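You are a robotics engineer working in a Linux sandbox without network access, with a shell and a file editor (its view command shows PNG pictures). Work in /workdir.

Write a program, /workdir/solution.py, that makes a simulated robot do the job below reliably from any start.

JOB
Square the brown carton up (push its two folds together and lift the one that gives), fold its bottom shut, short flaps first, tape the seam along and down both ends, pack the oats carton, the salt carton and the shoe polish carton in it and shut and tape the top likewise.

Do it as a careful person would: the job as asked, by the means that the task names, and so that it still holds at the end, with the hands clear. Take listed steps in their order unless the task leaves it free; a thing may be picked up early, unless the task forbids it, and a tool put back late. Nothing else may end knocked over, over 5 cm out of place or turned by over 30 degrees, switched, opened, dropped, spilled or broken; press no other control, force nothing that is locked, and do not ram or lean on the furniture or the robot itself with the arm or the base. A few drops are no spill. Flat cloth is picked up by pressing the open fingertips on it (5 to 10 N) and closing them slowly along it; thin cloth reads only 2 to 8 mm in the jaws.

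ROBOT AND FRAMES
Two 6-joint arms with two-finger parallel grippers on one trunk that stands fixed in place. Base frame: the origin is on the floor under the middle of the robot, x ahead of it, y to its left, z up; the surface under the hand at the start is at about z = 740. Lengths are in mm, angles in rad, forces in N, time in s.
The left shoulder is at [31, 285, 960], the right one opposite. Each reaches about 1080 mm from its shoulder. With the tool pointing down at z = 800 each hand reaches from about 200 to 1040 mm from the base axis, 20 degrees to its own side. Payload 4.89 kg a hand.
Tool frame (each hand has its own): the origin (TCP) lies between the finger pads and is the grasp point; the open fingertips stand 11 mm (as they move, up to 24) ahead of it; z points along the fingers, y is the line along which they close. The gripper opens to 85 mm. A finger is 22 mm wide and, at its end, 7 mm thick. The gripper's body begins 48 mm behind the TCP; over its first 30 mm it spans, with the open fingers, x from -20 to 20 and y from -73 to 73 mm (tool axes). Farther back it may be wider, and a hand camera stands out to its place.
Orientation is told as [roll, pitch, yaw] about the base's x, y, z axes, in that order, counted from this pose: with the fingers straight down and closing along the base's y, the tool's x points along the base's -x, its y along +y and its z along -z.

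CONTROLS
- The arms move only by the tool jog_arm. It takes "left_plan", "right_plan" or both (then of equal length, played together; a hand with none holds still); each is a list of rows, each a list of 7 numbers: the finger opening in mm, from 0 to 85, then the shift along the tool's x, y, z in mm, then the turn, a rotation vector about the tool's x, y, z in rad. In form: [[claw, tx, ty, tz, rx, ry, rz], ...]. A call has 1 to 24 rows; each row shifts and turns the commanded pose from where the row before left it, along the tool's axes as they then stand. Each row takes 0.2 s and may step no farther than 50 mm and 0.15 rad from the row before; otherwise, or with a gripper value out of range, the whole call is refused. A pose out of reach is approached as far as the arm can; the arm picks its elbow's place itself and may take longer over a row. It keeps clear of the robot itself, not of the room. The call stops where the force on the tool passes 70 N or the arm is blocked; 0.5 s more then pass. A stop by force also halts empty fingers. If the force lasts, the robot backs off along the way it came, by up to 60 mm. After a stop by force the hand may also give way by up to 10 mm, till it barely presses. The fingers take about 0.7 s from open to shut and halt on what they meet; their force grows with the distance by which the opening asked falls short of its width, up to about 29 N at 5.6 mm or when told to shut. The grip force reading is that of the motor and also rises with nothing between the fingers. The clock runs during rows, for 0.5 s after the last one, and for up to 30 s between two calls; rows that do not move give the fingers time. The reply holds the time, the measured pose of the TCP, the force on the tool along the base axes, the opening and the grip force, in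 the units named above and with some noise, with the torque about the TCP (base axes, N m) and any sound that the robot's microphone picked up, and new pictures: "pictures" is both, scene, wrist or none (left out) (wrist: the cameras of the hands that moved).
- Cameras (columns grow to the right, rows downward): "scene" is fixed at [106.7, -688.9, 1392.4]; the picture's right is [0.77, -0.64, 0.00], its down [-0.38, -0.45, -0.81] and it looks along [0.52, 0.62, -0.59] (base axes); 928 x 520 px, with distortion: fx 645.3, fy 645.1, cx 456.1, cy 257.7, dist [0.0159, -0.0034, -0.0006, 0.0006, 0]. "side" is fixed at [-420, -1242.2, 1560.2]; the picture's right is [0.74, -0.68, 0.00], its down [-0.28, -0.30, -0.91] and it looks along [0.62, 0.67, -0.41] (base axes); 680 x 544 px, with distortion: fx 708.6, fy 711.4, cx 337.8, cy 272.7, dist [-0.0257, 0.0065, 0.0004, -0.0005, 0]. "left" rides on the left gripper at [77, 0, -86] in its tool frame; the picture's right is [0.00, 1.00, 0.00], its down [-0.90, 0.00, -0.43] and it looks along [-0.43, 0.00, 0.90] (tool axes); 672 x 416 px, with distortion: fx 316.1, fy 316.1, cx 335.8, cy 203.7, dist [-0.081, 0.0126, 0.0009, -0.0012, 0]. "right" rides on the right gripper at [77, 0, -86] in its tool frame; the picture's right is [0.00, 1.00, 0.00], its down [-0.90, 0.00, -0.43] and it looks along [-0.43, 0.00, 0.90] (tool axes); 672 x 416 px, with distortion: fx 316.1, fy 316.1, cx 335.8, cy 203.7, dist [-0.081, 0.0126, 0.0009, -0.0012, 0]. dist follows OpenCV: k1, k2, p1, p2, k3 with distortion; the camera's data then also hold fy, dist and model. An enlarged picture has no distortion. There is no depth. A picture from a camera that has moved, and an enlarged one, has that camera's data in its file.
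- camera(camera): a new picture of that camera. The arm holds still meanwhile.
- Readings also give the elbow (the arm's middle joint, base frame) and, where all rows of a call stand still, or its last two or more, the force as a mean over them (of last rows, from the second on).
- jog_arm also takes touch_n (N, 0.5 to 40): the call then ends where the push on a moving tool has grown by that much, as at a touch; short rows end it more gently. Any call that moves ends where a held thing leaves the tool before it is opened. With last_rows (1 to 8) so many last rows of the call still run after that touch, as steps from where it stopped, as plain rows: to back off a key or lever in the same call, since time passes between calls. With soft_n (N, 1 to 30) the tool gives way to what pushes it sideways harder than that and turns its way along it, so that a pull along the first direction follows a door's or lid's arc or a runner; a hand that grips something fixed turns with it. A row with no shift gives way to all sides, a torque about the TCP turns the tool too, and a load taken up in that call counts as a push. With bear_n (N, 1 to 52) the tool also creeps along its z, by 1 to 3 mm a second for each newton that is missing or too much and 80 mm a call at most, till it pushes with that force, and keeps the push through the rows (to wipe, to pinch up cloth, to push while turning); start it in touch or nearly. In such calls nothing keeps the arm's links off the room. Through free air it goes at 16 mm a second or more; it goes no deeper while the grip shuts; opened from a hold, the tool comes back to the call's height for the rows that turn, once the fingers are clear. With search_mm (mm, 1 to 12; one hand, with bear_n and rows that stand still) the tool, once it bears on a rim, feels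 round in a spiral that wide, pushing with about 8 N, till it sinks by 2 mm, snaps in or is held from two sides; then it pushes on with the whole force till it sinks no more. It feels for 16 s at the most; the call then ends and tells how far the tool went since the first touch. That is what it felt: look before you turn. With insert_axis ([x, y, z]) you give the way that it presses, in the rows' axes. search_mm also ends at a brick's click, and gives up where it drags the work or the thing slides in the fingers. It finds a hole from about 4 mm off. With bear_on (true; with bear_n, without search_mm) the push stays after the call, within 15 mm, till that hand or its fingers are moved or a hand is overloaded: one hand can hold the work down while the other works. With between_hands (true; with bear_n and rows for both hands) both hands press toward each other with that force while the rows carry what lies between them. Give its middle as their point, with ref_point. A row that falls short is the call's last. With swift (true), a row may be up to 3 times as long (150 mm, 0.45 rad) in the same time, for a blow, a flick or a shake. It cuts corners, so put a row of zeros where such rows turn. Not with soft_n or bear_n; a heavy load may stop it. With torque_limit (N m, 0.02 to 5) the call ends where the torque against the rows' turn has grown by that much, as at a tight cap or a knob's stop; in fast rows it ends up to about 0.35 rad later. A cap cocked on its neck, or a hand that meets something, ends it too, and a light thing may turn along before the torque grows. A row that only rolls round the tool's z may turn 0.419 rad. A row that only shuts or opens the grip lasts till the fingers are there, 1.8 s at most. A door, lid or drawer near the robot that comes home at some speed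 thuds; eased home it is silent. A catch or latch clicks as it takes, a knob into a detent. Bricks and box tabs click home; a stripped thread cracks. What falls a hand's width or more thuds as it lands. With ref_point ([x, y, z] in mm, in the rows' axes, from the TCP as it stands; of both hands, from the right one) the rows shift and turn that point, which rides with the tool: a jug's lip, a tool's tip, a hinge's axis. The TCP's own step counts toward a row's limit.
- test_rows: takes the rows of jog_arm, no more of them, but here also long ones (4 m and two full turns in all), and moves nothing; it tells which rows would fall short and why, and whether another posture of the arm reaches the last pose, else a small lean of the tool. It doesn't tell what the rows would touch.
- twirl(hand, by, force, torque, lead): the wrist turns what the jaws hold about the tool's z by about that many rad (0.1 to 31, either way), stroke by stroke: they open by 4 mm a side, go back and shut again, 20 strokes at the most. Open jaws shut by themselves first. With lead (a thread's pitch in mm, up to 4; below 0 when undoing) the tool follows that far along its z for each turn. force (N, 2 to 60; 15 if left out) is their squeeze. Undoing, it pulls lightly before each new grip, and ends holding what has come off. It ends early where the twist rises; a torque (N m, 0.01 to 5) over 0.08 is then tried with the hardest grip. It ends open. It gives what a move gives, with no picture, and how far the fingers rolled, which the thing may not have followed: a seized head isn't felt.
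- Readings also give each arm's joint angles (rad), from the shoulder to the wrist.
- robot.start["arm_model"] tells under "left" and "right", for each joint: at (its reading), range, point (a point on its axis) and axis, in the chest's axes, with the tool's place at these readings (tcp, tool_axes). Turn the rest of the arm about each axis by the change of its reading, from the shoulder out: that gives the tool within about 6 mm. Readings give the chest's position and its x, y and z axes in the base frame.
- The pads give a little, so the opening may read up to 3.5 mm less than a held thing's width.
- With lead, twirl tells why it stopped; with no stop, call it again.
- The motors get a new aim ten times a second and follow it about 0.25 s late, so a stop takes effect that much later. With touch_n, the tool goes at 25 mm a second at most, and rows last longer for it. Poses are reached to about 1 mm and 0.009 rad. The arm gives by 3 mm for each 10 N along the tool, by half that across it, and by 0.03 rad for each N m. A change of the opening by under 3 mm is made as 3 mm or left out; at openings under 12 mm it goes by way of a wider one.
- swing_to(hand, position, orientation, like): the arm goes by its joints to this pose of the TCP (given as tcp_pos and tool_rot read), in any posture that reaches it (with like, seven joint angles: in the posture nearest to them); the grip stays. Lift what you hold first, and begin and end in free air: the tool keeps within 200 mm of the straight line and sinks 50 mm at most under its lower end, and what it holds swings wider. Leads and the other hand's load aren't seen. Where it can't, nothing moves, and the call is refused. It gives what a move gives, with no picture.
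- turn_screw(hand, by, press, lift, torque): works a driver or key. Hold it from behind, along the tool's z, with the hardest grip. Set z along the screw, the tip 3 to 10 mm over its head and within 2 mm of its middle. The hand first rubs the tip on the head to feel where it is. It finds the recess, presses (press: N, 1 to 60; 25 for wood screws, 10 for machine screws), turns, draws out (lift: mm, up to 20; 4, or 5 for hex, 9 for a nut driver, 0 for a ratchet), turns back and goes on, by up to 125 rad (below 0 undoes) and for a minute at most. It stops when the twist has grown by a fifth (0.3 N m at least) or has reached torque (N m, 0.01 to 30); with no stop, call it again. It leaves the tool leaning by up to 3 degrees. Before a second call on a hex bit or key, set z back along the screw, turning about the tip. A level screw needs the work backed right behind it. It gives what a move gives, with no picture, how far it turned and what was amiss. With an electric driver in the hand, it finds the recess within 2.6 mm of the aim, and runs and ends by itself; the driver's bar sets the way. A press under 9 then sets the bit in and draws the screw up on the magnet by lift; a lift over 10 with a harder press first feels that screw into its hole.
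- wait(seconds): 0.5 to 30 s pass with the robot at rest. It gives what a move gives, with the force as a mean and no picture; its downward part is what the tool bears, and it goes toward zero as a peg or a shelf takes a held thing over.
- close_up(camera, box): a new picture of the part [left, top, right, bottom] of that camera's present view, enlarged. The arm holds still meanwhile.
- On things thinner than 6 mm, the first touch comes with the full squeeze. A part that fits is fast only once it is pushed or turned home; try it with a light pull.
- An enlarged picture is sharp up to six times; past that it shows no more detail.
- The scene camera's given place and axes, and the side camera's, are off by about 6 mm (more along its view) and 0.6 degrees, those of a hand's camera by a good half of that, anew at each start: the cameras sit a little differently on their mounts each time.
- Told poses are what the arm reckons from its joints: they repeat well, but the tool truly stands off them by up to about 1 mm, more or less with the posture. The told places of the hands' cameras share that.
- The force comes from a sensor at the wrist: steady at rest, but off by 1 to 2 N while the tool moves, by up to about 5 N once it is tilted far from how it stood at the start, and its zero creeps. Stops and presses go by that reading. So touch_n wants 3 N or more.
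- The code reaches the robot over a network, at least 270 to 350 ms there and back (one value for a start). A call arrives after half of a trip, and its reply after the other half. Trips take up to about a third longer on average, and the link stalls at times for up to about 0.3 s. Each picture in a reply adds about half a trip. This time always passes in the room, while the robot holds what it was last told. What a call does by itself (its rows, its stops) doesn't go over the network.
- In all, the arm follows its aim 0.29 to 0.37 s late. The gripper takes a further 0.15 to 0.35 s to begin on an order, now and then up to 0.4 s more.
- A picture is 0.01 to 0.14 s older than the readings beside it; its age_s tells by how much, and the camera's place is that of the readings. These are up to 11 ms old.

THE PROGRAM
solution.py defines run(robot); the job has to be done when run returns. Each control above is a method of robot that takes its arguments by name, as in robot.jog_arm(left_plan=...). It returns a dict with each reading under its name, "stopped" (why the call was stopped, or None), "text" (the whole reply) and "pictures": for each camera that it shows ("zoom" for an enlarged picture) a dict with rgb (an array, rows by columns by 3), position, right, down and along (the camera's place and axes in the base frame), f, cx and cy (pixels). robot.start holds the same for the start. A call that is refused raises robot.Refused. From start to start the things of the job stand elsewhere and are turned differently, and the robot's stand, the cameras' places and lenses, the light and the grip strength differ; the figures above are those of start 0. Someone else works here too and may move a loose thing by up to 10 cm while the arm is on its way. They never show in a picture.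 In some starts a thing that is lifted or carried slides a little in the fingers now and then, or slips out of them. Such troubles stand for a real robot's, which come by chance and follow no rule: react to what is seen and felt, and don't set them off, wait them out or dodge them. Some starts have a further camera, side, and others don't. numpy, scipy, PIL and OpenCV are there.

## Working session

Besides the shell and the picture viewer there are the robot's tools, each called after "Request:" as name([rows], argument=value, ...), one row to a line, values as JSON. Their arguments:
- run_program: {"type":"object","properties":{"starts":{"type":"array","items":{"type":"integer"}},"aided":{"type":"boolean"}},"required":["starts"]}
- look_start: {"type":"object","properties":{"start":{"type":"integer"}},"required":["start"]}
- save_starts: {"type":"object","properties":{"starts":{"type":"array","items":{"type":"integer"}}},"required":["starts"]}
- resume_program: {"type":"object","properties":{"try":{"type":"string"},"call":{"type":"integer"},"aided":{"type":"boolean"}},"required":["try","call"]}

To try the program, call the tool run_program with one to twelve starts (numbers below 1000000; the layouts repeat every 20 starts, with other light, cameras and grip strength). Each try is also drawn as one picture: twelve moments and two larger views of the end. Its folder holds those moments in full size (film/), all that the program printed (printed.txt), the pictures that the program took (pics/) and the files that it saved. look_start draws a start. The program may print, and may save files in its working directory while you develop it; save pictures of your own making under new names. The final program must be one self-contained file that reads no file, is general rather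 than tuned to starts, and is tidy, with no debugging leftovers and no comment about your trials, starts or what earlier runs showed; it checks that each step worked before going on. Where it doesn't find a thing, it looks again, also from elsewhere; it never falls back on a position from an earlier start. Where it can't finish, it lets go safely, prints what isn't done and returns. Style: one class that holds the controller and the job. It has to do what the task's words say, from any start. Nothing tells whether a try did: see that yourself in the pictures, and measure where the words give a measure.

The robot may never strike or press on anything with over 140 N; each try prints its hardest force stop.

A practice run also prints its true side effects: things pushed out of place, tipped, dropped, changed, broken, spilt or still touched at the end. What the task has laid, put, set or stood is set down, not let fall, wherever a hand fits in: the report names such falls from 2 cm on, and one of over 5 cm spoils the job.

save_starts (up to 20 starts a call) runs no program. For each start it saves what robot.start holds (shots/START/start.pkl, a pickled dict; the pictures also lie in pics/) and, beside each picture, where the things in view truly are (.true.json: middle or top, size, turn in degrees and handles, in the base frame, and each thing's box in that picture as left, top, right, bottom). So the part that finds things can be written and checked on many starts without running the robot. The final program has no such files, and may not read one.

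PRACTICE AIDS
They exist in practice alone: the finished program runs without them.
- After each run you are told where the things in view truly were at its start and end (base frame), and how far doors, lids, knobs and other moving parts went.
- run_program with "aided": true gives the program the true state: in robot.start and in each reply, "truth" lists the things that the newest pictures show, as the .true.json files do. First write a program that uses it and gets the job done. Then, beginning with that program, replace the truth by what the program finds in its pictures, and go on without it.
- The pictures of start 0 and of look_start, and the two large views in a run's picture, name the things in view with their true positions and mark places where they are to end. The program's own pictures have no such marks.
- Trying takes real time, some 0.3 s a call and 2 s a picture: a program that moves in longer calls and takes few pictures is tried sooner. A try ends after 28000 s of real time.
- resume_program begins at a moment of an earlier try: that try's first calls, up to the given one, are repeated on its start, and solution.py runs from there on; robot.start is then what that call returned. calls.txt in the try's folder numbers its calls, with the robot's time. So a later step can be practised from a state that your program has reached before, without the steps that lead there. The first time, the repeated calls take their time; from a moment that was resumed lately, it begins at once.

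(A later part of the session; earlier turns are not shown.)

View /workdir/tmp/m.png

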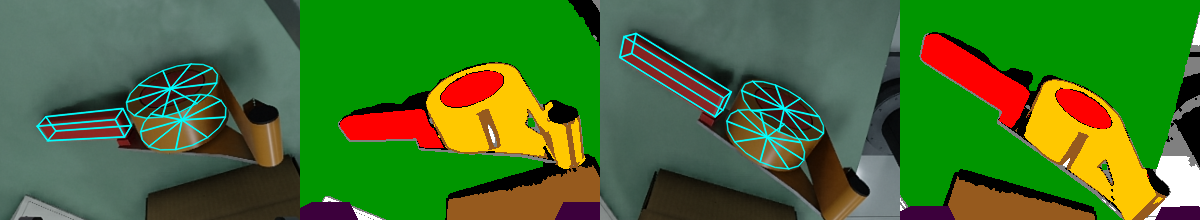

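```bash
cd /workdir && ls && wc -l src/*.py && cat src/a_head.py src/b_move.py
```

```text
bak
cam.py
dev.py
e1.py
e2.py
e3.py
e4.py
e5.py
e6.py
e_sq.py
endpics.sh
kin.py
last.sh
lib.py
lint.py
mk.sh
mont.py
mv.sh
pics
runs
shots
solution.py
src
start0
t.py
tmp
  161 src/a_head.py
  153 src/b_move.py
  341 src/c_see.py
  168 src/d_square.py
   79 src/e_flaps.py
  106 src/f_gun.py
   94 src/g_tape.py
   69 src/h_pack.py
 1171 total
"""Square a flat carton up, tape its bottom, pack three goods in it and tape its top.

Lengths are in mm, forces in N and angles in degrees unless a name says otherwise.
A pose is (position, axes) or (position, axes, finger opening).
The carton's axes: u along its length towards the right hand, v across it, z up.
"""
import cv2
import numpy as np
from scipy.optimize import least_squares
from scipy.spatial.transform import Rotation

X, Y, Z = np.eye(3)
HANDS = ("left", "right")
DOWN = np.diag([-1.0, 1.0, -1.0])

# The carton: half sizes over the walls, and each flap's hinge (out from and over the middle).
HALF_LENGTH, HALF_WIDTH, HALF_HEIGHT = 123.7, 88.3, 50.5
LONG_WALL, SHORT_WALL, FLAP = 240.0, 170.0, 86.0
SHORT_HINGE, LONG_HINGE = (122.0, 46.0), (86.5, 50.5)
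SHUT, FLOOR = 52.5, 8.5
HALF_FLAT = (LONG_WALL + SHORT_WALL) / 2
SEAM_YAW = -45.0

# The tape gun in its own axes: from its middle, x towards the roller and z along the roll's axle.
GUN_LYING, GUN_NOSE, GUN_TAIL, GUN_YAW = 29.0, 133.0, -132.0, 155.0
GUN_HANDLE = np.array([-108.0, 0.0, 0.0])
GUN_GRIP = np.array([-72.0, 0.0, 2.0])
GUN_ROLL = np.array([17.0, 27.0, 0.0])
GUN_ROLLER = np.array([121.0, -33.0, 0.0])
GUN_HULL = np.array([[-173.0, 0.0, -GUN_LYING], [GUN_NOSE, 0.0, -GUN_LYING], [GUN_NOSE, 0.0, GUN_LYING]])
GUN_HELD = np.array([[1.0, 0.0, 1.0], [0.0, -2 ** 0.5, 0.0], [1.0, 0.0, -1.0]]) / 2 ** 0.5

# The ways that the gun can rest, as its axes and its middle's height: on either side, then on its edge.
UPRIGHT, FLIPPED = 0, 1
GUN_RESTS = [(Rotation.from_euler("xy", angles, degrees=True).as_matrix(), height) for angles, height in (
    ((0, 0), GUN_LYING), ((180, -3), 30.0), ((-90, -21), 72.0), ((-90, 50), 83.0), ((90, -7), 31.0))]

# What a pixel shows.
HIDDEN, OTHER, TABLE, CARD, RED, AMBER, PINK, WHITE, DARK = range(9)
GUN_KINDS = (RED, PINK), (TABLE, CARD, AMBER, DARK, WHITE)

# Each good's size and the pixel kinds of its faces.
GOODS = {
    "salt": ((95.0, 52.0, 36.0), (PINK,)),
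    "oats": ((130.0, 55.0, 40.0), (WHITE,)),
    "shoe polish": ((75.0, 52.0, 30.0), (DARK, OTHER)),
}

# Top views of the table: corner, cells along x and y, and a cell's size.
MAP_CORNER, MAP_CELLS, CELL = np.array([250.0, -900.0]), (280, 470), 3.0


def unit(vector):
    return np.asarray(vector, float) / np.linalg.norm(vector)


def turn(axis, degrees):
    return Rotation.from_rotvec(unit(axis) * np.radians(degrees)).as_matrix()


def cos(degrees):
    return np.cos(np.radians(degrees))


def sin(degrees):
    return np.sin(np.radians(degrees))


def heading(yaw):
    return np.array([cos(yaw), sin(yaw), 0.0])


def bearing(vector):
    return np.degrees(np.arctan2(vector[1], vector[0]))


def wrap(degrees, middle=0.0, period=360.0):
    return (degrees - middle + period / 2) % period - period / 2 + middle


def leaning(camera_side, lean=0.0):
    """Tool axes with the fingers down and the wrist leaning towards the camera's side."""
    x = cos(lean) * camera_side - sin(lean) * Z
    z = -sin(lean) * camera_side - cos(lean) * Z
    return np.column_stack([x, np.cross(z, x), z])


def tip_reach(gap):
    """How far the fingertips stand ahead of the TCP."""
    return np.sqrt(57.0 ** 2 - (gap / 2 - 5) ** 2) - 33.0


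def tip_at(point, axes, gap, x=0.0, y=0.0, back=0.0):
    """The pose that brings a point of the fingers, given from their tips, to a place."""
    return point - axes @ np.array([x, y, tip_reach(gap) - back]), axes, gap


def shifted(pose, shift):
    return (pose[0] + shift, *pose[1:])


def looking(place, target):
    """The pose that puts a hand's camera at a place, with the target clear above the fingers."""
    away = place - target
    slant = np.degrees(np.arctan2(np.hypot(*away[:2]), away[2]))
    axes = leaning(unit(away * [1, 1, 0]), slant - 15.0)
    return place - axes @ np.array([77.0, 0.0, -86.0]), axes, 85.0


def box_faces(low, high):
    """The six faces of a box between two corners."""
    corners = np.array([[x, y, z] for x in (low[0], high[0]) for y in (low[1], high[1])
                        for z in (low[2], high[2])], float)
    return corners[[[0, 1, 3, 2], [4, 5, 7, 6], [0, 1, 5, 4], [2, 3, 7, 6], [0, 2, 6, 4], [1, 3, 7, 5]]]


def flat_faces():
    """The upper layer of the flat carton, from its middle on the table."""
    faces = []
    for length, near, far in ((207.0, -50.5, 50.5), (203.0, -137.2, -50.5), (203.0, 50.5, 137.2)):
        faces.append([[-length, near, 2.0], [length, near, 9.0], [length, far, 9.0], [-length, far, 2.0]])
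    return np.array(faces)


def carton_faces(upper, lower):
    """Walls and flaps of the squared carton about its middle; flap angles go +u, -u, +v, -v."""
    faces = []
    for out, angle in zip((X, -X, Y, -Y), upper):
        along = np.cross(Z, out)
        short = out[0] != 0
        depth, half = (HALF_LENGTH, HALF_WIDTH) if short else (HALF_WIDTH, HALF_LENGTH)
        height = (SHORT_HINGE if short else LONG_HINGE)[1]
        strips = [(out * depth - HALF_HEIGHT * Z, out * depth + HALF_HEIGHT * Z, half - 1.5)]
        for up, fold in ((Z, angle), (-Z, lower)):
            hinge = out * (depth - 1.0) + height * up
            strips.append((hinge, hinge + FLAP * (cos(fold) * up - sin(fold) * out), half - 5.0))
        for start, end, width in strips:
            faces.append([start - width * along, start + width * along,
                          end + width * along, end - width * along])
    return np.array(faces)


def gun_faces(radius=37.3, heights=(22.0,)):
    """The gun's handle and discs round the roll's axle, in its own axes; left alone, its red parts."""
    faces = list(box_faces((-65, -10.5, -13), (65, 10.5, 13)) + GUN_HANDLE)
    for height in heights:
        rim = [GUN_ROLL + radius * heading(yaw) + height * Z for yaw in range(0, 400, 20)]
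        faces += [[GUN_ROLL + height * Z, *rim[i:i + 3]] for i in range(0, 18, 2)]
    return np.array(faces)


def placed(faces, x, y, z, yaw):
    return faces @ turn(Z, yaw).T + np.array([x, y, z])


def patch(half_x, half_y, middle=(0.0, 0.0)):
    """Points about 10 mm apart that cover a rectangle."""
    xs, ys = (np.linspace(-half, half, int(half / 5) + 2) for half in (half_x, half_y))
    return np.array([[middle[0] + x, middle[1] + y, 0.0] for x in xs for y in ys])


class Trouble(Exception):
    """A step did not go as it should."""


class Slipped(Trouble):
    """A held thing left the fingers."""


class CartonPacker:
    """Controller and job."""

    def __init__(self, robot):
        self.robot = robot
        self.reading = robot.start
        self.aim = {hand: self.pose(hand) for hand in HANDS}
        self.gap = {hand: 85.0 for hand in HANDS}
        self.held = {hand: None for hand in HANDS}
        self.mount = {hand: np.zeros(6) for hand in HANDS}
        self.green = {}
        self.heard = ""
        self.table = 740.0
        chest = np.array(robot.start["chest position"], float)
        self.shoulder = {hand: chest + robot.start["arm_model"][hand]["point"][0] for hand in HANDS}

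    # ------------------------------------------------------------------ moving

    def pose(self, hand):
        axes = Rotation.from_euler("xyz", self.reading[hand + "_tool_rot"]).as_matrix() @ DOWN
        return np.array(self.reading[hand + "_tcp_pos"], float), axes

    def force(self, hand):
        return np.array(self.reading[hand + "_ft_force"], float)

    def steady_force(self, hand):
        self.reading = self.robot.wait(seconds=0.5)
        return self.force(hand)

    def split(self, paths, step):
        """Cut the hands' way points into an equal number of short steps."""
        steps = {hand: [] for hand in paths}
        last = {hand: (*self.aim[hand], self.gap[hand]) for hand in paths}
        for index in range(max(map(len, paths.values()))):
            legs, count = {}, 1
            for hand, path in paths.items():
                goal = (*path[min(index, len(path) - 1)], last[hand][2])[:3]
                shift = goal[0] - last[hand][0]
                spin = Rotation.from_matrix(last[hand][1].T @ goal[1]).as_rotvec()
                count = max(count, int(np.ceil(max(np.linalg.norm(shift) / step, np.linalg.norm(spin) / 0.14))))
                legs[hand] = goal, shift, spin
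            for hand, (goal, shift, spin) in legs.items():
                position, axes, _ = last[hand]
                for part in np.arange(1, count + 1) / count:
                    steps[hand].append((position + part * shift,
                                        axes @ Rotation.from_rotvec(part * spin).as_matrix(), goal[2]))
                last[hand] = goal
        return steps

    def rows(self, hand, steps):
        rows = []
        for position, axes, gap in steps:
            before, was = self.aim[hand]
            spin = Rotation.from_matrix(was.T @ axes).as_rotvec()
            rows.append([float(value) for value in (gap, *(was.T @ (position - before)), *spin)])
            self.aim[hand], self.gap[hand] = (position, axes), float(gap)
        return rows

    def move(self, left=None, right=None, step=40.0, touch=None, loaded=False):
        """Move through way points; True if a touch of that many newtons ended the move.

        A loaded move keeps the aim, and so the push; any other takes the reached pose as the aim.
        """
        paths = {hand: path if isinstance(path, list) else [path]
                 for hand, path in zip(HANDS, (left, right)) if path is not None}
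        options = {} if touch is None else {"touch_n": touch}
        moved, restarts = list(paths), 0
        while all(paths.values()):
            steps = self.split(paths, step)
            plans = {hand + "_plan": self.rows(hand, path[:24]) for hand, path in steps.items()}
            self.reading = self.robot.jog_arm(**plans, **options)
            self.heard += str(self.reading.get("heard", ""))
            stop, done = self.reading["stopped"], 24
            if stop:
                count = len(next(iter(steps.values())))
                steps = {hand: steps.get(hand, count * [(*self.aim[hand], self.gap[hand])]) for hand in HANDS}
                self.aim = {hand: self.pose(hand) for hand in HANDS}
                if "left the tool" not in stop:
                    if touch is None:
                        raise Trouble("an arm was stopped: " + stop)
                    return True
                restarts += 1
                if restarts > 3 or any(self.held[hand] and f"({hand} hand)" in stop for hand in HANDS):
                    raise Slipped("a held thing left the fingers")
                done = int(np.argmin(sum(
                    np.array([self.distance(pose, self.aim[hand]) for pose in path[:24]])
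                    for hand, path in steps.items())))
            elif not loaded:
                missed = max(self.distance(self.pose(hand), self.aim[hand]) for hand in moved)
                self.aim.update({hand: self.pose(hand) for hand in moved})
                if missed > 25.0:
                    raise Trouble("a pose is out of reach")
            paths = {hand: path[done:] for hand, path in steps.items()}
        return False

    @staticmethod
    def distance(first, second):
        angle = Rotation.from_matrix(first[1].T @ second[1]).magnitude()
        return np.linalg.norm(first[0] - second[0]) + 150.0 * angle

    def stretch(self, hand, pose):
        """The distance from the shoulder to the forearm's end in a pose, and the way the arm points."""
        wrist = pose[0] - 242.0 * pose[1][:, 2] - self.shoulder[hand]
        aside = np.arcsin(min(133.0 / np.hypot(*wrist[:2]), 1.0)) * (1 if hand == "left" else -1)
        way = heading(bearing(wrist) + np.degrees(aside))
        end = wrist - 100.0 * unit(np.cross(pose[1][:, 2], np.cross(Z, way)))
        return np.hypot(end @ way, end[2]), way

    def within_reach(self, hand, pose, most=800.0):
        """A pose in free air, moved level as far as it takes for the arm to reach it with ease."""
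        for _ in range(3):
            stretch, way = self.stretch(hand, pose)
            pose = shifted(pose, (np.clip(stretch, 230.0, most) - stretch) * way)
        return pose

    def flight(self, hand, goal, height):
        """Way points up, across and down to a pose, turning the way that the wrist can go."""
        ends = []
        for position, axes in (self.aim[hand], goal[:2]):
            hinge = np.cross(-Z, axes[:, 2])
            lean = hinge * np.arccos(np.clip(-axes[2, 2], -1, 1)) / max(np.linalg.norm(hinge), 1e-9)
            side = -Rotation.from_rotvec(-lean).apply(axes[:, 0])
            yaw = wrap(bearing(side), bearing(self.stretch(hand, (position, axes))[1]))
            ends.append(np.r_[position[:2], max(position[2], height), lean, yaw])
        path = [(ends[0][:3], self.aim[hand][1])]
        for state in np.linspace(*ends, 5)[1:]:
            axes = Rotation.from_rotvec(state[3:6]).as_matrix() @ turn(Z, state[6]) @ DOWN
            path.append((state[:3], axes, *goal[2:]))
        return [self.within_reach(hand, pose) for pose in path] + [goal]

    def travel(self, left=None, right=None, clear=330.0):
        """Take the hands to poses, crossing at least so high over the table."""
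        self.move(**{hand: self.flight(hand, goal, self.table + clear)
                     for hand, goal in zip(HANDS, (left, right)) if goal is not None}, step=48.0)

    def grip(self, hand, gap):
        """Open or shut the fingers and return the opening that they reach."""
        self.move(**{hand: (*self.aim[hand], gap)}, loaded=True)
        return self.reading[hand + "_finger_gap"]

    def let_go(self, hand, gap, rise=90.0):
        self.held[hand] = None
        self.grip(hand, gap)
        self.move(**{hand: shifted(self.aim[hand], rise * Z)}, step=15.0)
```

```bash
cd /workdir && cat src/c_see.py
```

```text
    # ------------------------------------------------------------------ seeing

    def view(self, hand):
        return self.read_picture(hand, self.robot.camera(camera=hand)["pictures"][hand])

    def read_picture(self, hand, picture):
        """A hand camera's picture with its geometry and the kind of each pixel."""
        view = {
            "hand": hand,
            "place": np.array(picture["position"], float),
            "axes": np.array([picture[key] for key in ("right", "down", "along")], float),
            "focal": np.array([picture["f"], picture.get("fy", picture["f"])]),
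            "centre": np.array([picture["cx"], picture["cy"]]),
            "lens": picture.get("dist", (0.0,) * 5),
        }
        colour = np.log(cv2.GaussianBlur(np.float32(picture["rgb"]), (0, 0), 0.7) + 4.0)
        light = colour[..., 1]
        tone = np.dstack([colour[..., 0] - light, colour[..., 2] - light, light])
        greenish = tone[(tone[..., 0] < -0.15) & (tone[..., 1] < 0.02) & (light > 3.8)]
        if len(greenish) > 0.04 * light.size or hand not in self.green:
            self.green[hand] = np.median(greenish, axis=0)
        red, blue, light = np.moveaxis(tone - self.green[hand], 2, 0)
        kinds = np.full(light.shape, OTHER, np.uint8)
        kinds[light > 0.15] = WHITE
        kinds[light < -0.55] = DARK
        green = np.uint8((red < 0.13) & (red + blue < 0.14) & (blue > -0.17) & (light > -0.9))
        kinds[cv2.morphologyEx(green, cv2.MORPH_OPEN, np.ones((5, 5), np.uint8)) > 0] = TABLE
        kinds[(red > 0.24) & (blue < -0.08) & (light > -1.2)] = CARD
        kinds[(red > 0.36) & (blue > 0.12)] = PINK
        kinds[(red > 0.4) & (blue < -0.48)] = AMBER
        kinds[(red > 0.72) & (blue > -0.25) & (blue < 0.25 * red)] = RED
        position, axes = self.pose(hand)
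        inner = self.reading[hand + "_finger_gap"] / 2
        tip = tip_reach(2 * inner)
        for side in (1, -1):
            finger = [[x * half, side * y, z] for x in (1, -1) for half, y, z in (
                (14, inner - 3, tip + 3), (14, inner + 11, tip + 3), (22, inner + 26, tip - 40),
                (22, inner - 12, tip - 45), (22, 78, -55), (22, 0, -62))]
            hull = cv2.convexHull(np.int32(self.project(view, position + finger @ axes.T)))
            cv2.fillConvexPoly(kinds, hull, HIDDEN)
        view["kinds"], view["warmth"] = kinds, red - blue
        return view

    def project(self, view, points):
        """Pixels of points in the base frame."""
        mount = self.mount[view["hand"]]
        axes = Rotation.from_rotvec(np.radians(mount[3:])).as_matrix() @ view["axes"]
        local = (points - view["place"]) @ axes.T + mount[:3]
        x, y = np.moveaxis(np.clip(local[..., :2] / np.maximum(local[..., 2:], 1.0), -4, 4), -1, 0)
        k1, k2, p1, p2, _ = view["lens"]
        square = np.minimum(x * x + y * y, 2.5)
        gain = 1 + k1 * square + k2 * square ** 2
        bent = np.stack([x * gain + 2 * p1 * x * y + p2 * (square + 2 * x * x),
                         y * gain + 2 * p2 * x * y + p1 * (square + 2 * y * y)], axis=-1)
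        return bent * view["focal"] + view["centre"]

    def sample(self, view, points, layer="kinds"):
        column, row = np.moveaxis(np.rint(self.project(view, points)).astype(int), -1, 0)
        rows, columns = view["kinds"].shape
        seen = (column >= 0) & (column < columns) & (row >= 0) & (row < rows)
        return np.where(seen, view[layer][np.clip(row, 0, rows - 1), np.clip(column, 0, columns - 1)], HIDDEN)

    def grid(self, height):
        cells = np.moveaxis(np.indices(MAP_CELLS), 0, -1) * CELL + MAP_CORNER
        return np.dstack([cells, np.full(MAP_CELLS, self.table + height)])

    def top_views(self, views, height):
        """What each view shows on the map's cells at a height over the table."""
        grid = self.grid(height)
        return np.array([self.sample(view, grid) for view in views])

    @staticmethod
    def share(tops, kinds):
        return np.isin(tops, kinds).sum(axis=0) / np.maximum((tops != HIDDEN).sum(axis=0), 1)

    @staticmethod
    def edge_points(faces):
        parts = np.linspace(0.08, 0.92, 8)[:, None]
        return (faces[:, :, None] + parts * (np.roll(faces, -1, axis=1) - faces)[:, :, None]).reshape(-1, 3)

    def match_outline(self, view, faces, sides, reach):
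        """Pair the points on a model's outline with the nearest edges across it in a view."""
        points = self.edge_points(faces)
        pixels = self.project(view, points)
        along = np.repeat(np.diff(pixels.reshape(-1, 8, 2)[:, ::7], axis=1)[:, 0], 8, axis=0)
        length = np.linalg.norm(along, axis=1)
        normals = along[:, ::-1] * [1, -1] / np.maximum(length, 1e-6)[:, None]
        shape = np.zeros(view["kinds"].shape, np.float32)
        for polygon in pixels.reshape(len(faces), -1, 2):
            corners = np.int32(np.round(cv2.convexHull(np.float32(polygon)) * 8))
            cv2.fillConvexPoly(shape, corners, 1.0, shift=3)

        def across(image, offsets):
            at = np.float32(pixels[:, None] + offsets[:, None] * normals[:, None])
            return cv2.remap(image, at[..., 0], at[..., 1], cv2.INTER_LINEAR)

        cover = across(shape, np.array([-2.5, 2.5]))
        normals *= np.sign(cover[:, 0] - cover[:, 1])[:, None]
        outline = (abs(cover[:, 0] - cover[:, 1]) > 0.9) & (length > 4)
        outline &= across(np.float32(view["kinds"] != HIDDEN), np.array([-4.0, 4.0])).min(axis=1) > 0.9
        offsets = np.arange(-reach - 3, reach + 3.1, 0.5)
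        profile = across(sides, offsets)
        steps = cv2.filter2D(profile, -1, np.float32([[1] * 6 + [0] + [-1] * 6]) / 12)[:, 6:-6]
        best = np.argmax(steps - 0.15 * abs(offsets[6:-6]) / reach, axis=1)
        found = np.flatnonzero(outline & (steps[np.arange(len(best)), best] > 0.62))
        edges = pixels[found] + offsets[6:-6][best[found], None] * normals[found]
        return found, normals[found], edges, int(outline.sum())

    def fit(self, views, model, guess, spread, inside, outside, reaches=(12, 8, 5, 3)):
        """Fit a model's outline to the views; gives its values and the share of it that was met."""
        sides = [np.float32(np.isin(view["kinds"], inside)) - np.isin(view["kinds"], outside) for view in views]
        values = guess = np.array(guess, float)

        def misses(values):
            points = self.edge_points(model(values))
            return [((self.project(view, points[found]) - edges) * normals).sum(axis=1)
                    for view, (found, normals, edges, _) in zip(views, matches)]

        def cost(values):
            softened = np.concatenate(misses(values)) / scale
            return np.r_[np.sign(softened) * np.sqrt(np.log1p(softened ** 2)), 0.7 * (values - guess) / spread]

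        for reach in reaches:
            faces, scale = model(values), max(1.0, reach / 4)
            matches = [self.match_outline(view, faces, image, reach) for view, image in zip(views, sides)]
            values = values + least_squares(lambda change: cost(values + change), np.zeros(len(guess)),
                                            x_scale=spread, max_nfev=12).x
        met = sum((abs(miss) < 2.0).sum() for miss in misses(values))
        return values, met / max(sum(match[3] for match in matches), 30)

    @staticmethod
    def best_matches(layers, yaws, count):
        """Places (x, y, yaw) where patterns of points lie best on maps; layers are (map, points, weight)."""
        scores = []
        for yaw in yaws:
            score = 0.0
            for image, points, weight in layers:
                cells = np.rint(points @ turn(Z, yaw).T / CELL).astype(int)
                half = abs(cells).max()
                kernel = np.zeros((2 * half + 1,) * 2, np.float32)
                np.add.at(kernel, (cells[:, 0] + half, cells[:, 1] + half), weight / len(points))
                score = score + cv2.filter2D(np.float32(image), -1, kernel, borderType=cv2.BORDER_CONSTANT)
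            scores.append(score)
        scores, places = np.array(scores), []
        for _ in range(count):
            index, row, column = np.unravel_index(np.argmax(scores), scores.shape)
            places.append(np.r_[MAP_CORNER + CELL * np.array([row, column]), yaws[index]])
            scores[:, max(row - 12, 0):row + 13, max(column - 12, 0):column + 13] = -np.inf
        return places

    @staticmethod
    def border(half_x, half_y):
        points = patch(half_x, half_y)
        return points[(abs(points[:, :2]) > [half_x - 1, half_y - 1]).any(axis=1)]

    def guess_flat(self, views):
        card = self.share(self.top_views(views, 7.0), (CARD,))
        layers = [(card, patch(200, 131), 1.0), (card, self.border(214, 145), -0.5)]
        return self.best_matches(layers, np.arange(-180.0, 0.0, 4.0), 1)[0]

    def find_flat(self, views, calibrate=False):
        """Middle and yaw of the flat carton; it can also serve to true up the cameras' mounts."""
        def model(values):
            if calibrate:
                self.mount = {"left": values[3:9], "right": values[9:]}
            return placed(flat_faces(), values[0], values[1], self.table, values[2])

        spread = [15.0, 15.0, 5.0] + calibrate * 2 * [2.5, 2.5, 3.0, 0.3, 0.3, 0.3]
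        guess = np.r_[self.guess_flat(views), self.mount["left"], self.mount["right"]][:len(spread)]
        values, met = self.fit(views, model, guess, spread, (CARD,), (TABLE, OTHER, WHITE, PINK))
        model(values)
        return values[:3] if met > 0.6 else None

    def find_good(self, views, name, near=None):
        """Middle and yaw of a good that lies on the table."""
        size, colours = GOODS[name]
        half = np.array(size) / 2
        tops = self.top_views(views, size[2])
        table = np.minimum(2 * self.share(tops, (TABLE,)), 1.0)
        colour = self.share(tops, colours)
        if near is not None:
            colour = colour - 3.0 * (np.linalg.norm(self.grid(0.0)[..., :2] - near[:2], axis=2) > 160)
        layers = [(colour, patch(*half[:2] - 3), 0.4), (table, patch(*half[:2] - 3), -1.0),
                  (table, self.border(*half[:2] + 9), 1.0)]
        faces = box_faces(-half, half)

        def model(values):
            return placed(faces, values[0], values[1], self.table + half[2], values[2])

        best, best_score = None, 0.0
        for guess in self.best_matches(layers, np.arange(0.0, 180.0, 10.0), 3):
            values, met = self.fit(views, model, guess, [10.0, 10.0, 10.0],
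                                   (OTHER, CARD, PINK, WHITE, DARK, AMBER, RED), (TABLE,), (8, 5, 3))
            top = placed(patch(*half[:2] - 4), values[0], values[1], self.table + size[2], values[2])
            seen = np.array([self.sample(view, top) for view in views]).ravel()
            coloured = self.share(seen, colours)
            if met > 0.55 and coloured > 0.25 and met + coloured > best_score:
                best, best_score = values, met + coloured
        return best

    def find_gun(self, views):
        """Middle and yaw of the tape gun that lies on the table."""
        hub, handle = (self.top_views(views, GUN_LYING + height) for height in (22.0, 8.0))
        ring = np.array([GUN_ROLL + 45.0 * heading(yaw) for yaw in range(0, 360, 10)])
        sides = np.concatenate([patch(45, 1, (-120, side)) for side in (22, -22)])
        layers = [(self.share(handle, (RED, PINK)), patch(58, 7, GUN_HANDLE), 1.0), (self.share(handle, (TABLE,)), sides, 0.5),
                  (self.share(hub, (RED,)), patch(23, 23, GUN_ROLL), 1.0), (self.share(hub, (AMBER,)), ring, 1.0)]
        guess = self.best_matches(layers, np.arange(-180.0, 180.0, 4.0), 1)[0]
        values, met = self.fit(
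            views, lambda values: placed(gun_faces(), values[0], values[1], self.table + GUN_LYING, values[2]),
            guess, [10.0, 10.0, 5.0], *GUN_KINDS)
        return values if met > 0.5 else None

    def find_fallen_gun(self, views):
        """Middle and yaw of the tape gun however it rests on the table, and the way that it rests."""
        amber = cv2.blur(np.float32(self.share(self.top_views(views, 45.0), (AMBER,))), (35, 35))
        rolls = self.grid(0.0)[::2, ::2][amber[::2, ::2] >= 0.5 * amber.max()]
        rolls = rolls[::len(rolls) // 600 + 1]
        handle = np.outer(np.linspace(-165.0, -85.0, 6), X)
        rim = np.array([GUN_ROLL + 44.0 * heading(yaw) for yaw in range(0, 360, 45)])
        faces = gun_faces(53.0, (-22.0, -8.0, 8.0, 22.0))
        found = []
        for rest, (axes, height) in enumerate(GUN_RESTS):
            def model(place, points=faces):
                return placed(points @ axes.T, place[0], place[1], self.table + height, place[2])

            def cover(points, yaw, kinds):
                spots = rolls[:, None] + placed(points @ axes.T - axes @ GUN_ROLL * [1, 1, 0], 0, 0, height, yaw)
                return np.mean([np.isin(self.sample(view, spots), kinds) for view in views], axis=(0, 2))

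            yaws = np.arange(0.0, 360.0, 6.0)
            scores = np.array([cover(handle, yaw, (RED, PINK)) + cover(rim, yaw, (AMBER, RED)) for yaw in yaws])
            index, roll = np.unravel_index(np.argmax(scores), scores.shape)
            guess = np.r_[(rolls[roll] - turn(Z, yaws[index]) @ axes @ GUN_ROLL)[:2], yaws[index]]
            place, met = self.fit(views, model, guess, [10.0, 10.0, 6.0], (RED, PINK, AMBER), (TABLE, CARD, DARK))
            found.append((met, rest, place))
        print([(round(m,2),r,q.round()) for m,r,q in found])
        met, rest, place = max(found)
        return (place, rest) if met > 0.35 else None

    def find_carton(self, views, guess, flaps, flap_spread):
        """The squared carton near a guess of it, with its shear and its upper flaps' angles."""
        def model(values):
            x, y, yaw, shear = values[:4]
            faces = carton_faces(values[4:], 90.0 if guess["stance"] == "upright" else 0.0)
            faces = faces @ np.array([[1, 0, 0], [cos(shear), sin(shear), 0], [0, 0, 1]])
            if guess["stance"] == "lying":
                return placed(faces @ turn(X, 90).T, x, y, self.table + HALF_WIDTH * sin(shear), yaw)
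            return placed(faces, x, y, guess["middle"][2], yaw)

        spread = [20.0, 20.0, 6.0, 10.0 if guess["stance"] == "lying" else 2.0, *flap_spread]
        best, best_met = None, 0.0
        for offset in [np.zeros(3)] + [70.0 * heading(yaw) for yaw in range(0, 360, 60)]:
            start = [*(guess["middle"] + offset)[:2], guess["yaw"], guess["shear"], *flaps]
            values, met = self.fit(views, model, start, spread, (CARD, AMBER),
                                   (TABLE, OTHER, WHITE, PINK, DARK), (30, 18, 10, 6, 3))
            if met > best_met:
                best, best_met = values, met
            if met > 0.75:
                break
        if best_met < 0.55:
            return None
        middle = np.r_[best[:2], guess["middle"][2]]
        return dict(guess, middle=middle, yaw=best[2], shear=best[3], flaps=best[4:])

    def look(self, **poses):
        self.travel(**{hand: self.within_reach(hand, pose) for hand, pose in poses.items()})
        return [self.view(hand) for hand in poses]

    def search(self, what, find, target, hands=HANDS, out=330.0, over=400.0):
        """Look at a place from one side after another until the thing is found."""
        views = []
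        for side, farther in ((135.0, 1.0), (90.0, 1.0), (170.0, 1.25)):
            places = {"left": heading(side), "right": heading(-side)}
            views = views[-2:] + self.look(**{
                hand: looking(target + out * places[hand] + farther * over * Z, target) for hand in hands})
            found = find(views)
            if found is not None:
                return found
        raise Trouble(f"the {what} was not found")

    def see_carton(self, flaps=(0.0,) * 4, flap_spread=(6.0,) * 4, hands=HANDS):
        self.carton = self.search("carton", lambda views: self.find_carton(views, self.carton, flaps, flap_spread),
                                  self.carton["middle"] + 10.0 * Z, hands)

    def survey(self):
        """Find the carton, the goods, the gun and the free part of the table."""
        def over(x, y, to_y):
            return looking(np.array([x, y, self.table + 540.0]), np.array([x, to_y, self.table]))

        views = self.look(left=over(620.0, 60.0, -130.0), right=over(620.0, -400.0, -250.0))
        x, y, _ = self.guess_flat(views)
        views += self.look(left=over(620.0, y + 520.0, y + 360.0), right=over(620.0, y - 560.0, y - 400.0))
        for angle in (135.0, 165.0, 100.0):
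            middle = np.array([x, y, self.table])
            views += self.look(**{hand: looking(middle + 330.0 * heading(side * angle) + 460.0 * Z, middle)
                                  for hand, side in zip(HANDS, (1, -1))})
            self.flat = self.find_flat(views, calibrate=True)
            self.goods = {name: self.find_good(views, name) for name in GOODS}
            self.gun = self.find_gun(views)
            if all(found is not None for found in (self.flat, self.gun, *self.goods.values())):
                return self.map_table(views)
        raise Trouble("the carton, the tape gun or one of the goods was not found")

    def cells(self, points):
        cells = np.rint((points[..., :2] - MAP_CORNER) / CELL).astype(int)
        return tuple(np.moveaxis(np.clip(cells, 0, np.array(MAP_CELLS) - 1), -1, 0))

    def footprint(self, points, place, margin):
        mask = np.zeros(MAP_CELLS, np.uint8)
        mask[self.cells(placed(points, place[0], place[1], 0.0, place[2]))] = 1
        return cv2.distanceTransform(1 - mask, cv2.DIST_L2, 5) * CELL <= margin

    def map_table(self, views):
        """Note the table's near edge, and for each cell the distance to any thing and to a tall one."""
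        free = self.share(self.top_views(views, 0.0), (TABLE,)) > 0.3
        free |= self.footprint(patch(207, 137), self.flat, 9.0)
        free = cv2.morphologyEx(np.uint8(free), cv2.MORPH_OPEN, np.ones((3, 3), np.uint8)) > 0
        column = self.cells(self.flat)[1]
        first = int(np.median(np.argmax(free[:, max(column - 110, 0):column + 110], axis=0)))
        self.near_edge = MAP_CORNER[0] + CELL * first
        free[:first + 4] = True
        gun = np.concatenate([patch(65, 12, GUN_HANDLE), patch(55, 55, GUN_ROLL), patch(30, 22, (105, -22))])
        things = [(gun, self.gun)] + [(patch(*np.array(GOODS[name][0][:2]) / 2 - 4), place)
                                      for name, place in self.goods.items()]
        low = np.any([self.footprint(points, place, 7.0) for points, place in things], axis=0)
        beside = np.any([self.footprint(points, place, 40.0) for points, place in things], axis=0)
        tall = cv2.morphologyEx(np.uint8(~free & ~beside), cv2.MORPH_OPEN, np.ones((7, 7), np.uint8)) > 0
        self.room, self.headroom = (cv2.distanceTransform(np.uint8(~taken), cv2.DIST_L2, 5) * CELL
                                    for taken in (low | tall, tall))

    def crowding(self, room, points, place, wanted):
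        """By how much points about a place (x, y, yaw) lack the wanted room, summed over them."""
        spots = placed(points, place[0], place[1], 0.0, place[2])
        return np.maximum(wanted - room[self.cells(spots)], 0.0).sum()


    def from_carton(self, spots):
        """How far spots (x, y) of the table are from the carton that stands on it."""
        local = (spots - self.carton["middle"][:2]) @ turn(Z, self.carton["yaw"])[:2, :2]
        return np.linalg.norm(np.maximum(abs(local) - [HALF_LENGTH, HALF_WIDTH], 0.0), axis=-1)
```

```bash
cd /workdir && cat src/d_square.py src/e_flaps.py
```

```text
    # ------------------------------------------------------------------ squaring

    def see_flat(self):
        self.flat = self.search("flat carton", self.find_flat, np.r_[self.flat[:2], self.table])

    def squaring_place(self):
        """The nearest place for the flat carton that leaves room for the fingers at both folds."""
        fingers = np.concatenate([patch(19, 48, (side * (HALF_FLAT + 23), 0)) for side in (1, -1)])
        outline = self.border(HALF_FLAT, 137)
        walls = self.border(HALF_FLAT + 30, 55)

        def cost(change):
            place = self.flat + change
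            overhang = self.near_edge + 15 - placed(walls, place[0], place[1], 0.0, place[2])[:, 0].min()
            rubbing = max(self.crowding(self.room, outline, self.flat + part * change, 6.0) for part in (0.3, 0.6, 1))
            return (self.crowding(self.room, fingers, place, 9.0) + rubbing + 3.0 * max(overhang, 0.0)
                    + self.crowding(self.headroom, outline, place, 15.0)
                    + 0.1 * np.hypot(*change[:2]) + 0.3 * abs(change[2]) + 8.0 * change.any())

        shifts = np.arange(-120.0, 121.0, 10.0)
        spins = np.array([0.0, 0.5, 1.0]) * (-90.0 - self.flat[2])
        return self.flat + min((np.array([x, y, spin]) for x in shifts for y in shifts for spin in spins), key=cost)

    def slide_flat(self, goal):
        """Press on the flat carton with both hands and slide it to a place."""
        def pressing(place, height):
            u = heading(place[2])
            return {hand: tip_at(np.r_[place[:2], self.table + height] + side * 150.0 * u, leaning(side * u), 60.0)
                    for hand, side in zip(HANDS, (-1, 1))}

        self.travel(**pressing(self.flat, 25.0))
        sunk = {hand: self.feel_down(hand, 25.0) for hand in HANDS}
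        path = [pressing(place, 25.0) for place in np.linspace(self.flat, goal, 6)]
        self.move(**{hand: [shifted(poses[hand], -(sunk[hand] + 1.5) * Z) for poses in path] for hand in HANDS},
                  step=12.0, loaded=True)
        self.flat = goal

    def feel_down(self, hand, depth):
        """Lower a hand until it touches, and tell how far it sank."""
        start = self.aim[hand]
        if not self.move(**{hand: shifted(start, -depth * Z)}, step=1.5, touch=4.0):
            raise Trouble("nothing was felt under the fingers")
        return start[0][2] - self.aim[hand][0][2]

    def lift_fold(self):
        """Push the two folds together, lift the right one and bend the tube past square."""
        u = heading(self.flat[2])
        middle = np.r_[self.flat[:2], self.table]
        sides = dict(zip(HANDS, (-u, u)))
        self.travel(**{hand: tip_at(middle + (HALF_FLAT + 9) * out + 70.0 * Z, leaning(out), 60.0, x=-11)
                       for hand, out in sides.items()})
        if self.move(**{hand: shifted(self.aim[hand], -60.0 * Z) for hand in HANDS}, step=5.0, touch=6.0):
            return False
        sunk = {hand: self.feel_down(hand, 18.0) for hand in HANDS}
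        if abs(sunk["left"] - sunk["right"]) > 4.0:
            return False
        self.table += 10.0 - np.mean(list(sunk.values()))
        self.move(**{hand: shifted(self.aim[hand], 2.0 * Z) for hand in HANDS})
        if not self.move(**{hand: shifted(self.aim[hand], -16.0 * out) for hand, out in sides.items()},
                         step=1.5, touch=5.0):
            return False
        folds = {hand: self.aim[hand][0] + self.aim[hand][1] @ [-11.0, 0.0, tip_reach(60.0)] for hand in HANDS}
        hinge = folds["right"] - SHORT_WALL * u + 1.5 * Z

        def stop(angle):
            lean = np.interp(angle, [55, 95], [0, 35])
            slide = np.interp(angle, [20, 70], [0, 110]) + min(8.0, 48.0 / angle)
            return tip_at(folds["left"] + slide * u + 22.0 * sin(lean) * Z, leaning(-u, lean), 60.0, x=-11)

        def lifter(angle):
            fold = hinge + SHORT_WALL * (cos(angle) * u + sin(angle) * Z)
            push = np.clip(48.0 / angle, 2.0, 8.0) * unit(fold - hinge + LONG_WALL * u)
            slide = np.interp(angle, [20, 70], [0, 110])
            lean = np.interp(angle, [0, 50, 95, 135], [0, 12, 44, 56])
            return tip_at(fold - push + slide * u, leaning(u, -lean), 60.0, x=-11,
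                          back=np.interp(angle, [50, 95], [9, 14]))

        self.move(left=shifted(self.aim["left"], 8.0 * u), right=shifted(self.aim["right"], -8.0 * u),
                  step=2.0, loaded=True)
        angles = [3, 4, 5, 6, 8, 10, 13, 16, *range(20, 101, 4)]
        self.move(left=[stop(angle) for angle in angles], right=[lifter(angle) for angle in angles], loaded=True)
        away = shifted(stop(100), -20.0 * u + 15.0 * Z)
        self.move(left=[away, shifted(away, -150.0 * u + 220.0 * Z)], loaded=True)
        self.move(right=[lifter(angle) for angle in range(104, 129, 4)], loaded=True)
        self.robot.wait(seconds=3.0)
        self.move(right=[lifter(angle) for angle in range(124, 55, -4)], loaded=True)
        self.move(right=shifted(self.aim["right"], 15.0 * u + 60.0 * Z))
        middle = hinge + (110.0 - LONG_WALL / 2 + 20.0) * u
        self.carton = {"stance": "lying", "middle": np.r_[middle[:2], self.table + HALF_WIDTH],
                       "yaw": self.flat[2], "shear": 76.0}
        return True

    def square(self):
        for _ in range(4):
            goal = self.squaring_place()
            if np.any(goal != self.flat):
                self.slide_flat(goal)
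                self.see_flat()
            if self.lift_fold():
                self.see_carton()
                if self.carton["shear"] > 60.0:
                    return
            self.survey()
        raise Trouble("the carton did not open")

    # ------------------------------------------------------------------ turning the carton

    def work_place(self):
        """Where the carton is shut: in easy reach, wholly on the table and clear of other things."""
        turning = np.concatenate([patch(124, 140), patch(175, 55)])
        standing = patch(165, 90)
        wrist = patch(15, 20, (290, -15))

        def cost(place):
            return (self.crowding(self.room, turning, (*place, -90.0), 10.0)
                    + self.crowding(self.room, standing, (*place, SEAM_YAW), 15.0)
                    + self.crowding(self.headroom, wrist, (*place, SEAM_YAW), 8.0)
                    + 0.5 * max(self.near_edge + 160.0 - place[0], 0.0)
                    + 5.0 * max(self.near_edge + 125.0 - place[0], 0.0)
                    + 2.0 * max(np.linalg.norm(place - self.shoulder["left"][:2]) - 850.0, 0.0)
                    + 0.3 * abs(place[0] - 600.0) + 0.1 * abs(place[1] + 180.0))

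        return np.array(min(((x, y) for x in np.arange(480.0, 741.0, 10.0) for y in np.arange(-360.0, 1.0, 10.0)),
                            key=cost))

    def flanking(self, stations, **options):
        """Move both open hands along the end walls; stations are (middle, yaw, roll, distance out)."""
        paths = {hand: [tip_at(middle + side * out * heading(yaw),
                               turn(heading(yaw), roll) @ leaning(side * heading(yaw), 30.0), 85.0, x=-11)
                        for middle, yaw, roll, out in stations] for hand, side in zip(HANDS, (-1, 1))}
        if options.pop("fly", False):
            return self.travel(**{hand: path[0] for hand, path in paths.items()})
        return self.move(**paths, **options)

    def handle(self, moves):
        """Take the carton between both hands once for each move: a new yaw, and a stance or None."""
        place = self.work_place()
        heights = {"lying": HALF_WIDTH, "bottom up": HALF_HEIGHT + FLAP, "upright": SHUT}
        self.flanking([(self.carton["middle"] + 70.0 * Z, self.carton["yaw"], 0.0, 160.0)], fly=True)
        for yaw, stance in moves:
            middle, was = self.carton["middle"], self.carton["yaw"]
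            roll, tumble = (55.0, 90.0) if stance else (0.0, 0.0)
            stance = stance or self.carton["stance"]
            self.flanking([(middle + 30.0 * Z, was, roll, 155.0), (middle, was, roll, 145.0)])
            free = self.force("right") - self.force("left")
            self.flanking([(middle, was, roll, 119.0)], step=3.0, loaded=True)
            if (self.force("right") - self.force("left") - free) @ heading(was) < 10.0:
                raise Trouble("the carton is not between the hands")
            before, after = heights[self.carton["stance"]], heights[stance]
            lifted = np.r_[place, middle[2] + 10.0]
            path = [(middle + 10.0 * Z + part * (lifted - middle - 10.0 * Z), was + part * (yaw - was), roll, 119.0)
                    for part in np.linspace(0, 1, 9)]
            path += [(np.r_[place, self.table + 10.0 + before * cos(angle) + after * sin(angle)],
                      yaw, roll - angle, 119.0) for angle in np.arange(6.0, tumble + 1, 6.0)]
            self.flanking(path, step=20.0, loaded=True)
            middle = np.r_[place, self.table + after]
            self.flanking([(middle, yaw, roll - tumble, 119.0), (middle, yaw, roll - tumble, 135.0)],
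                          step=3.0, loaded=True)
            self.flanking([(middle, yaw, roll - tumble, 145.0), (middle + 30.0 * Z, yaw, roll - tumble, 155.0)])
            self.carton = {"stance": stance, "middle": middle, "yaw": yaw, "shear": 90.0}
        self.see_carton()

    def stand_bottom_up(self):
        self.handle([(-90.0, "bottom up"), (SEAM_YAW, None)])

    def stand_upright(self):
        self.handle([(-90.0, None), (-90.0, "lying"), (-90.0, "upright"), (SEAM_YAW, None)])

    # ------------------------------------------------------------------ flaps

    def carton_axes(self):
        u = heading(self.carton["yaw"])
        return self.carton["middle"], u, np.cross(Z, u)

    def on_flap(self, out, hinge, angle, radius, aside=0.0):
        """A point on the outer face of the upper flap on one side, and the face's normal."""
        normal = sin(angle) * Z + cos(angle) * out
        along = cos(angle) * Z - sin(angle) * out
        return (self.carton["middle"] + hinge[0] * out + hinge[1] * Z + radius * along + 2.0 * normal + aside, normal)

    def pushing_flap(self, out, hinge, angle, radius, lean, aside=0.0):
        """Shut fingers with the edge of their tips that leads against a flap's face."""
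        point, normal = self.on_flap(out, hinge, angle, radius, aside)
        axes = leaning(out, lean)
        return tip_at(point + 11.0 * abs(axes[:, 0] @ normal) * normal, axes, 0.0)

    def crease_short_flaps(self):
        """Bend both short flaps over at once, so that their pushes cancel."""
        _, u, _ = self.carton_axes()
        sides = dict(zip(HANDS, (-u, u)))

        def bending(angle, out):
            point, _ = self.on_flap(out, SHORT_HINGE, angle, 62.0 if angle <= 90 else 40.0)
            return tip_at(point, leaning(out), 0.0, x=-11 if angle <= 90 else 11)

        self.travel(**{hand: shifted(bending(0, out), 28.0 * out) for hand, out in sides.items()})
        angles = [*range(0, 91, 6), 96, 101]
        self.move(**{hand: [bending(angle, out) for angle in angles] for hand, out in sides.items()},
                  step=8.0, loaded=True)
        self.move(**{hand: [bending(angle, out) for angle in (90, 75, 60, 45, 35)] for hand, out in sides.items()},
                  step=12.0)
        self.see_carton((55.0, 55.0, 0.0, 0.0), (15.0, 15.0, 6.0, 6.0))

    def fold_long_flap(self, hand, out, start, aside):
        """Press a long flap down by its edge, which does not slide the light carton, and hold it."""
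        def edge(angle):
            return tip_at(self.on_flap(out, LONG_HINGE, angle, FLAP, aside)[0], leaning(out, 25.0), 0.0)

        self.travel(**{hand: shifted(edge(start), 14.0 * Z)}, clear=self.carton["middle"][2] - self.table + 200.0)
        path = [edge(angle) for angle in np.arange(start, 66.0, 5.0)]
        path += [self.pushing_flap(out, LONG_HINGE, angle, 75.0, 25.0, aside) for angle in (70, 80, 90)]
        if self.move(**{hand: path}, step=6.0, touch=18.0, loaded=True):
            raise Trouble("a long flap is jammed")

    def release_long_flap(self, hand, out, aside):
        path = [self.pushing_flap(out, LONG_HINGE, angle, 75.0, 25.0, aside) for angle in (70, 50, 35)]
        self.move(**{hand: path + [shifted(path[-1], 70.0 * Z + 40.0 * out + 3.0 * aside)]}, step=25.0)

    def fold_flaps(self):
        """Fold the short flaps in and the long ones over them; these then keep the short ones down."""
        self.crease_short_flaps()
        _, u, v = self.carton_axes()
        far_long, near_long = self.carton["flaps"][2:]

        def pusher(angle, radius):
            return self.pushing_flap(-u, SHORT_HINGE, angle, radius, 40.0)

        def holder(angle, radius):
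            point, _ = self.on_flap(u, SHORT_HINGE, angle, radius, -45.0 * v)
            return tip_at(point - 42.5 * u, leaning(-v), 85.0)

        self.travel(left=shifted(pusher(45, 45.0), 25.0 * Z), right=shifted(holder(45, 62.0), 25.0 * Z))
        self.move(left=pusher(52, 45.0), right=holder(52, 62.0), step=10.0)
        jammed = self.move(left=[pusher(angle, 42.0) for angle in (70, 80, 93)], step=8.0, touch=18.0, loaded=True)
        if jammed or self.move(right=[holder(68, 66.0), holder(80, 75.0), holder(92, 79.5)],
                               step=8.0, touch=18.0, loaded=True):
            raise Trouble("a short flap is jammed")
        self.move(left=shifted(self.aim["left"], -40.0 * u + 80.0 * Z))
        self.fold_long_flap("left", v, far_long, -50.0 * u)
        self.move(right=shifted(self.aim["right"], 130.0 * Z - 60.0 * v))
        self.release_long_flap("left", v, -50.0 * u)
        self.fold_long_flap("right", -v, near_long, 0.0 * u)
        self.release_long_flap("right", -v, 0.0 * u)
        self.see_carton((80.0, 80.0, 46.0, 46.0), (8.0, 8.0, 12.0, 12.0))
        if min(self.carton["flaps"][2:]) < 30.0:
            raise Trouble("a long flap stands open")
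```

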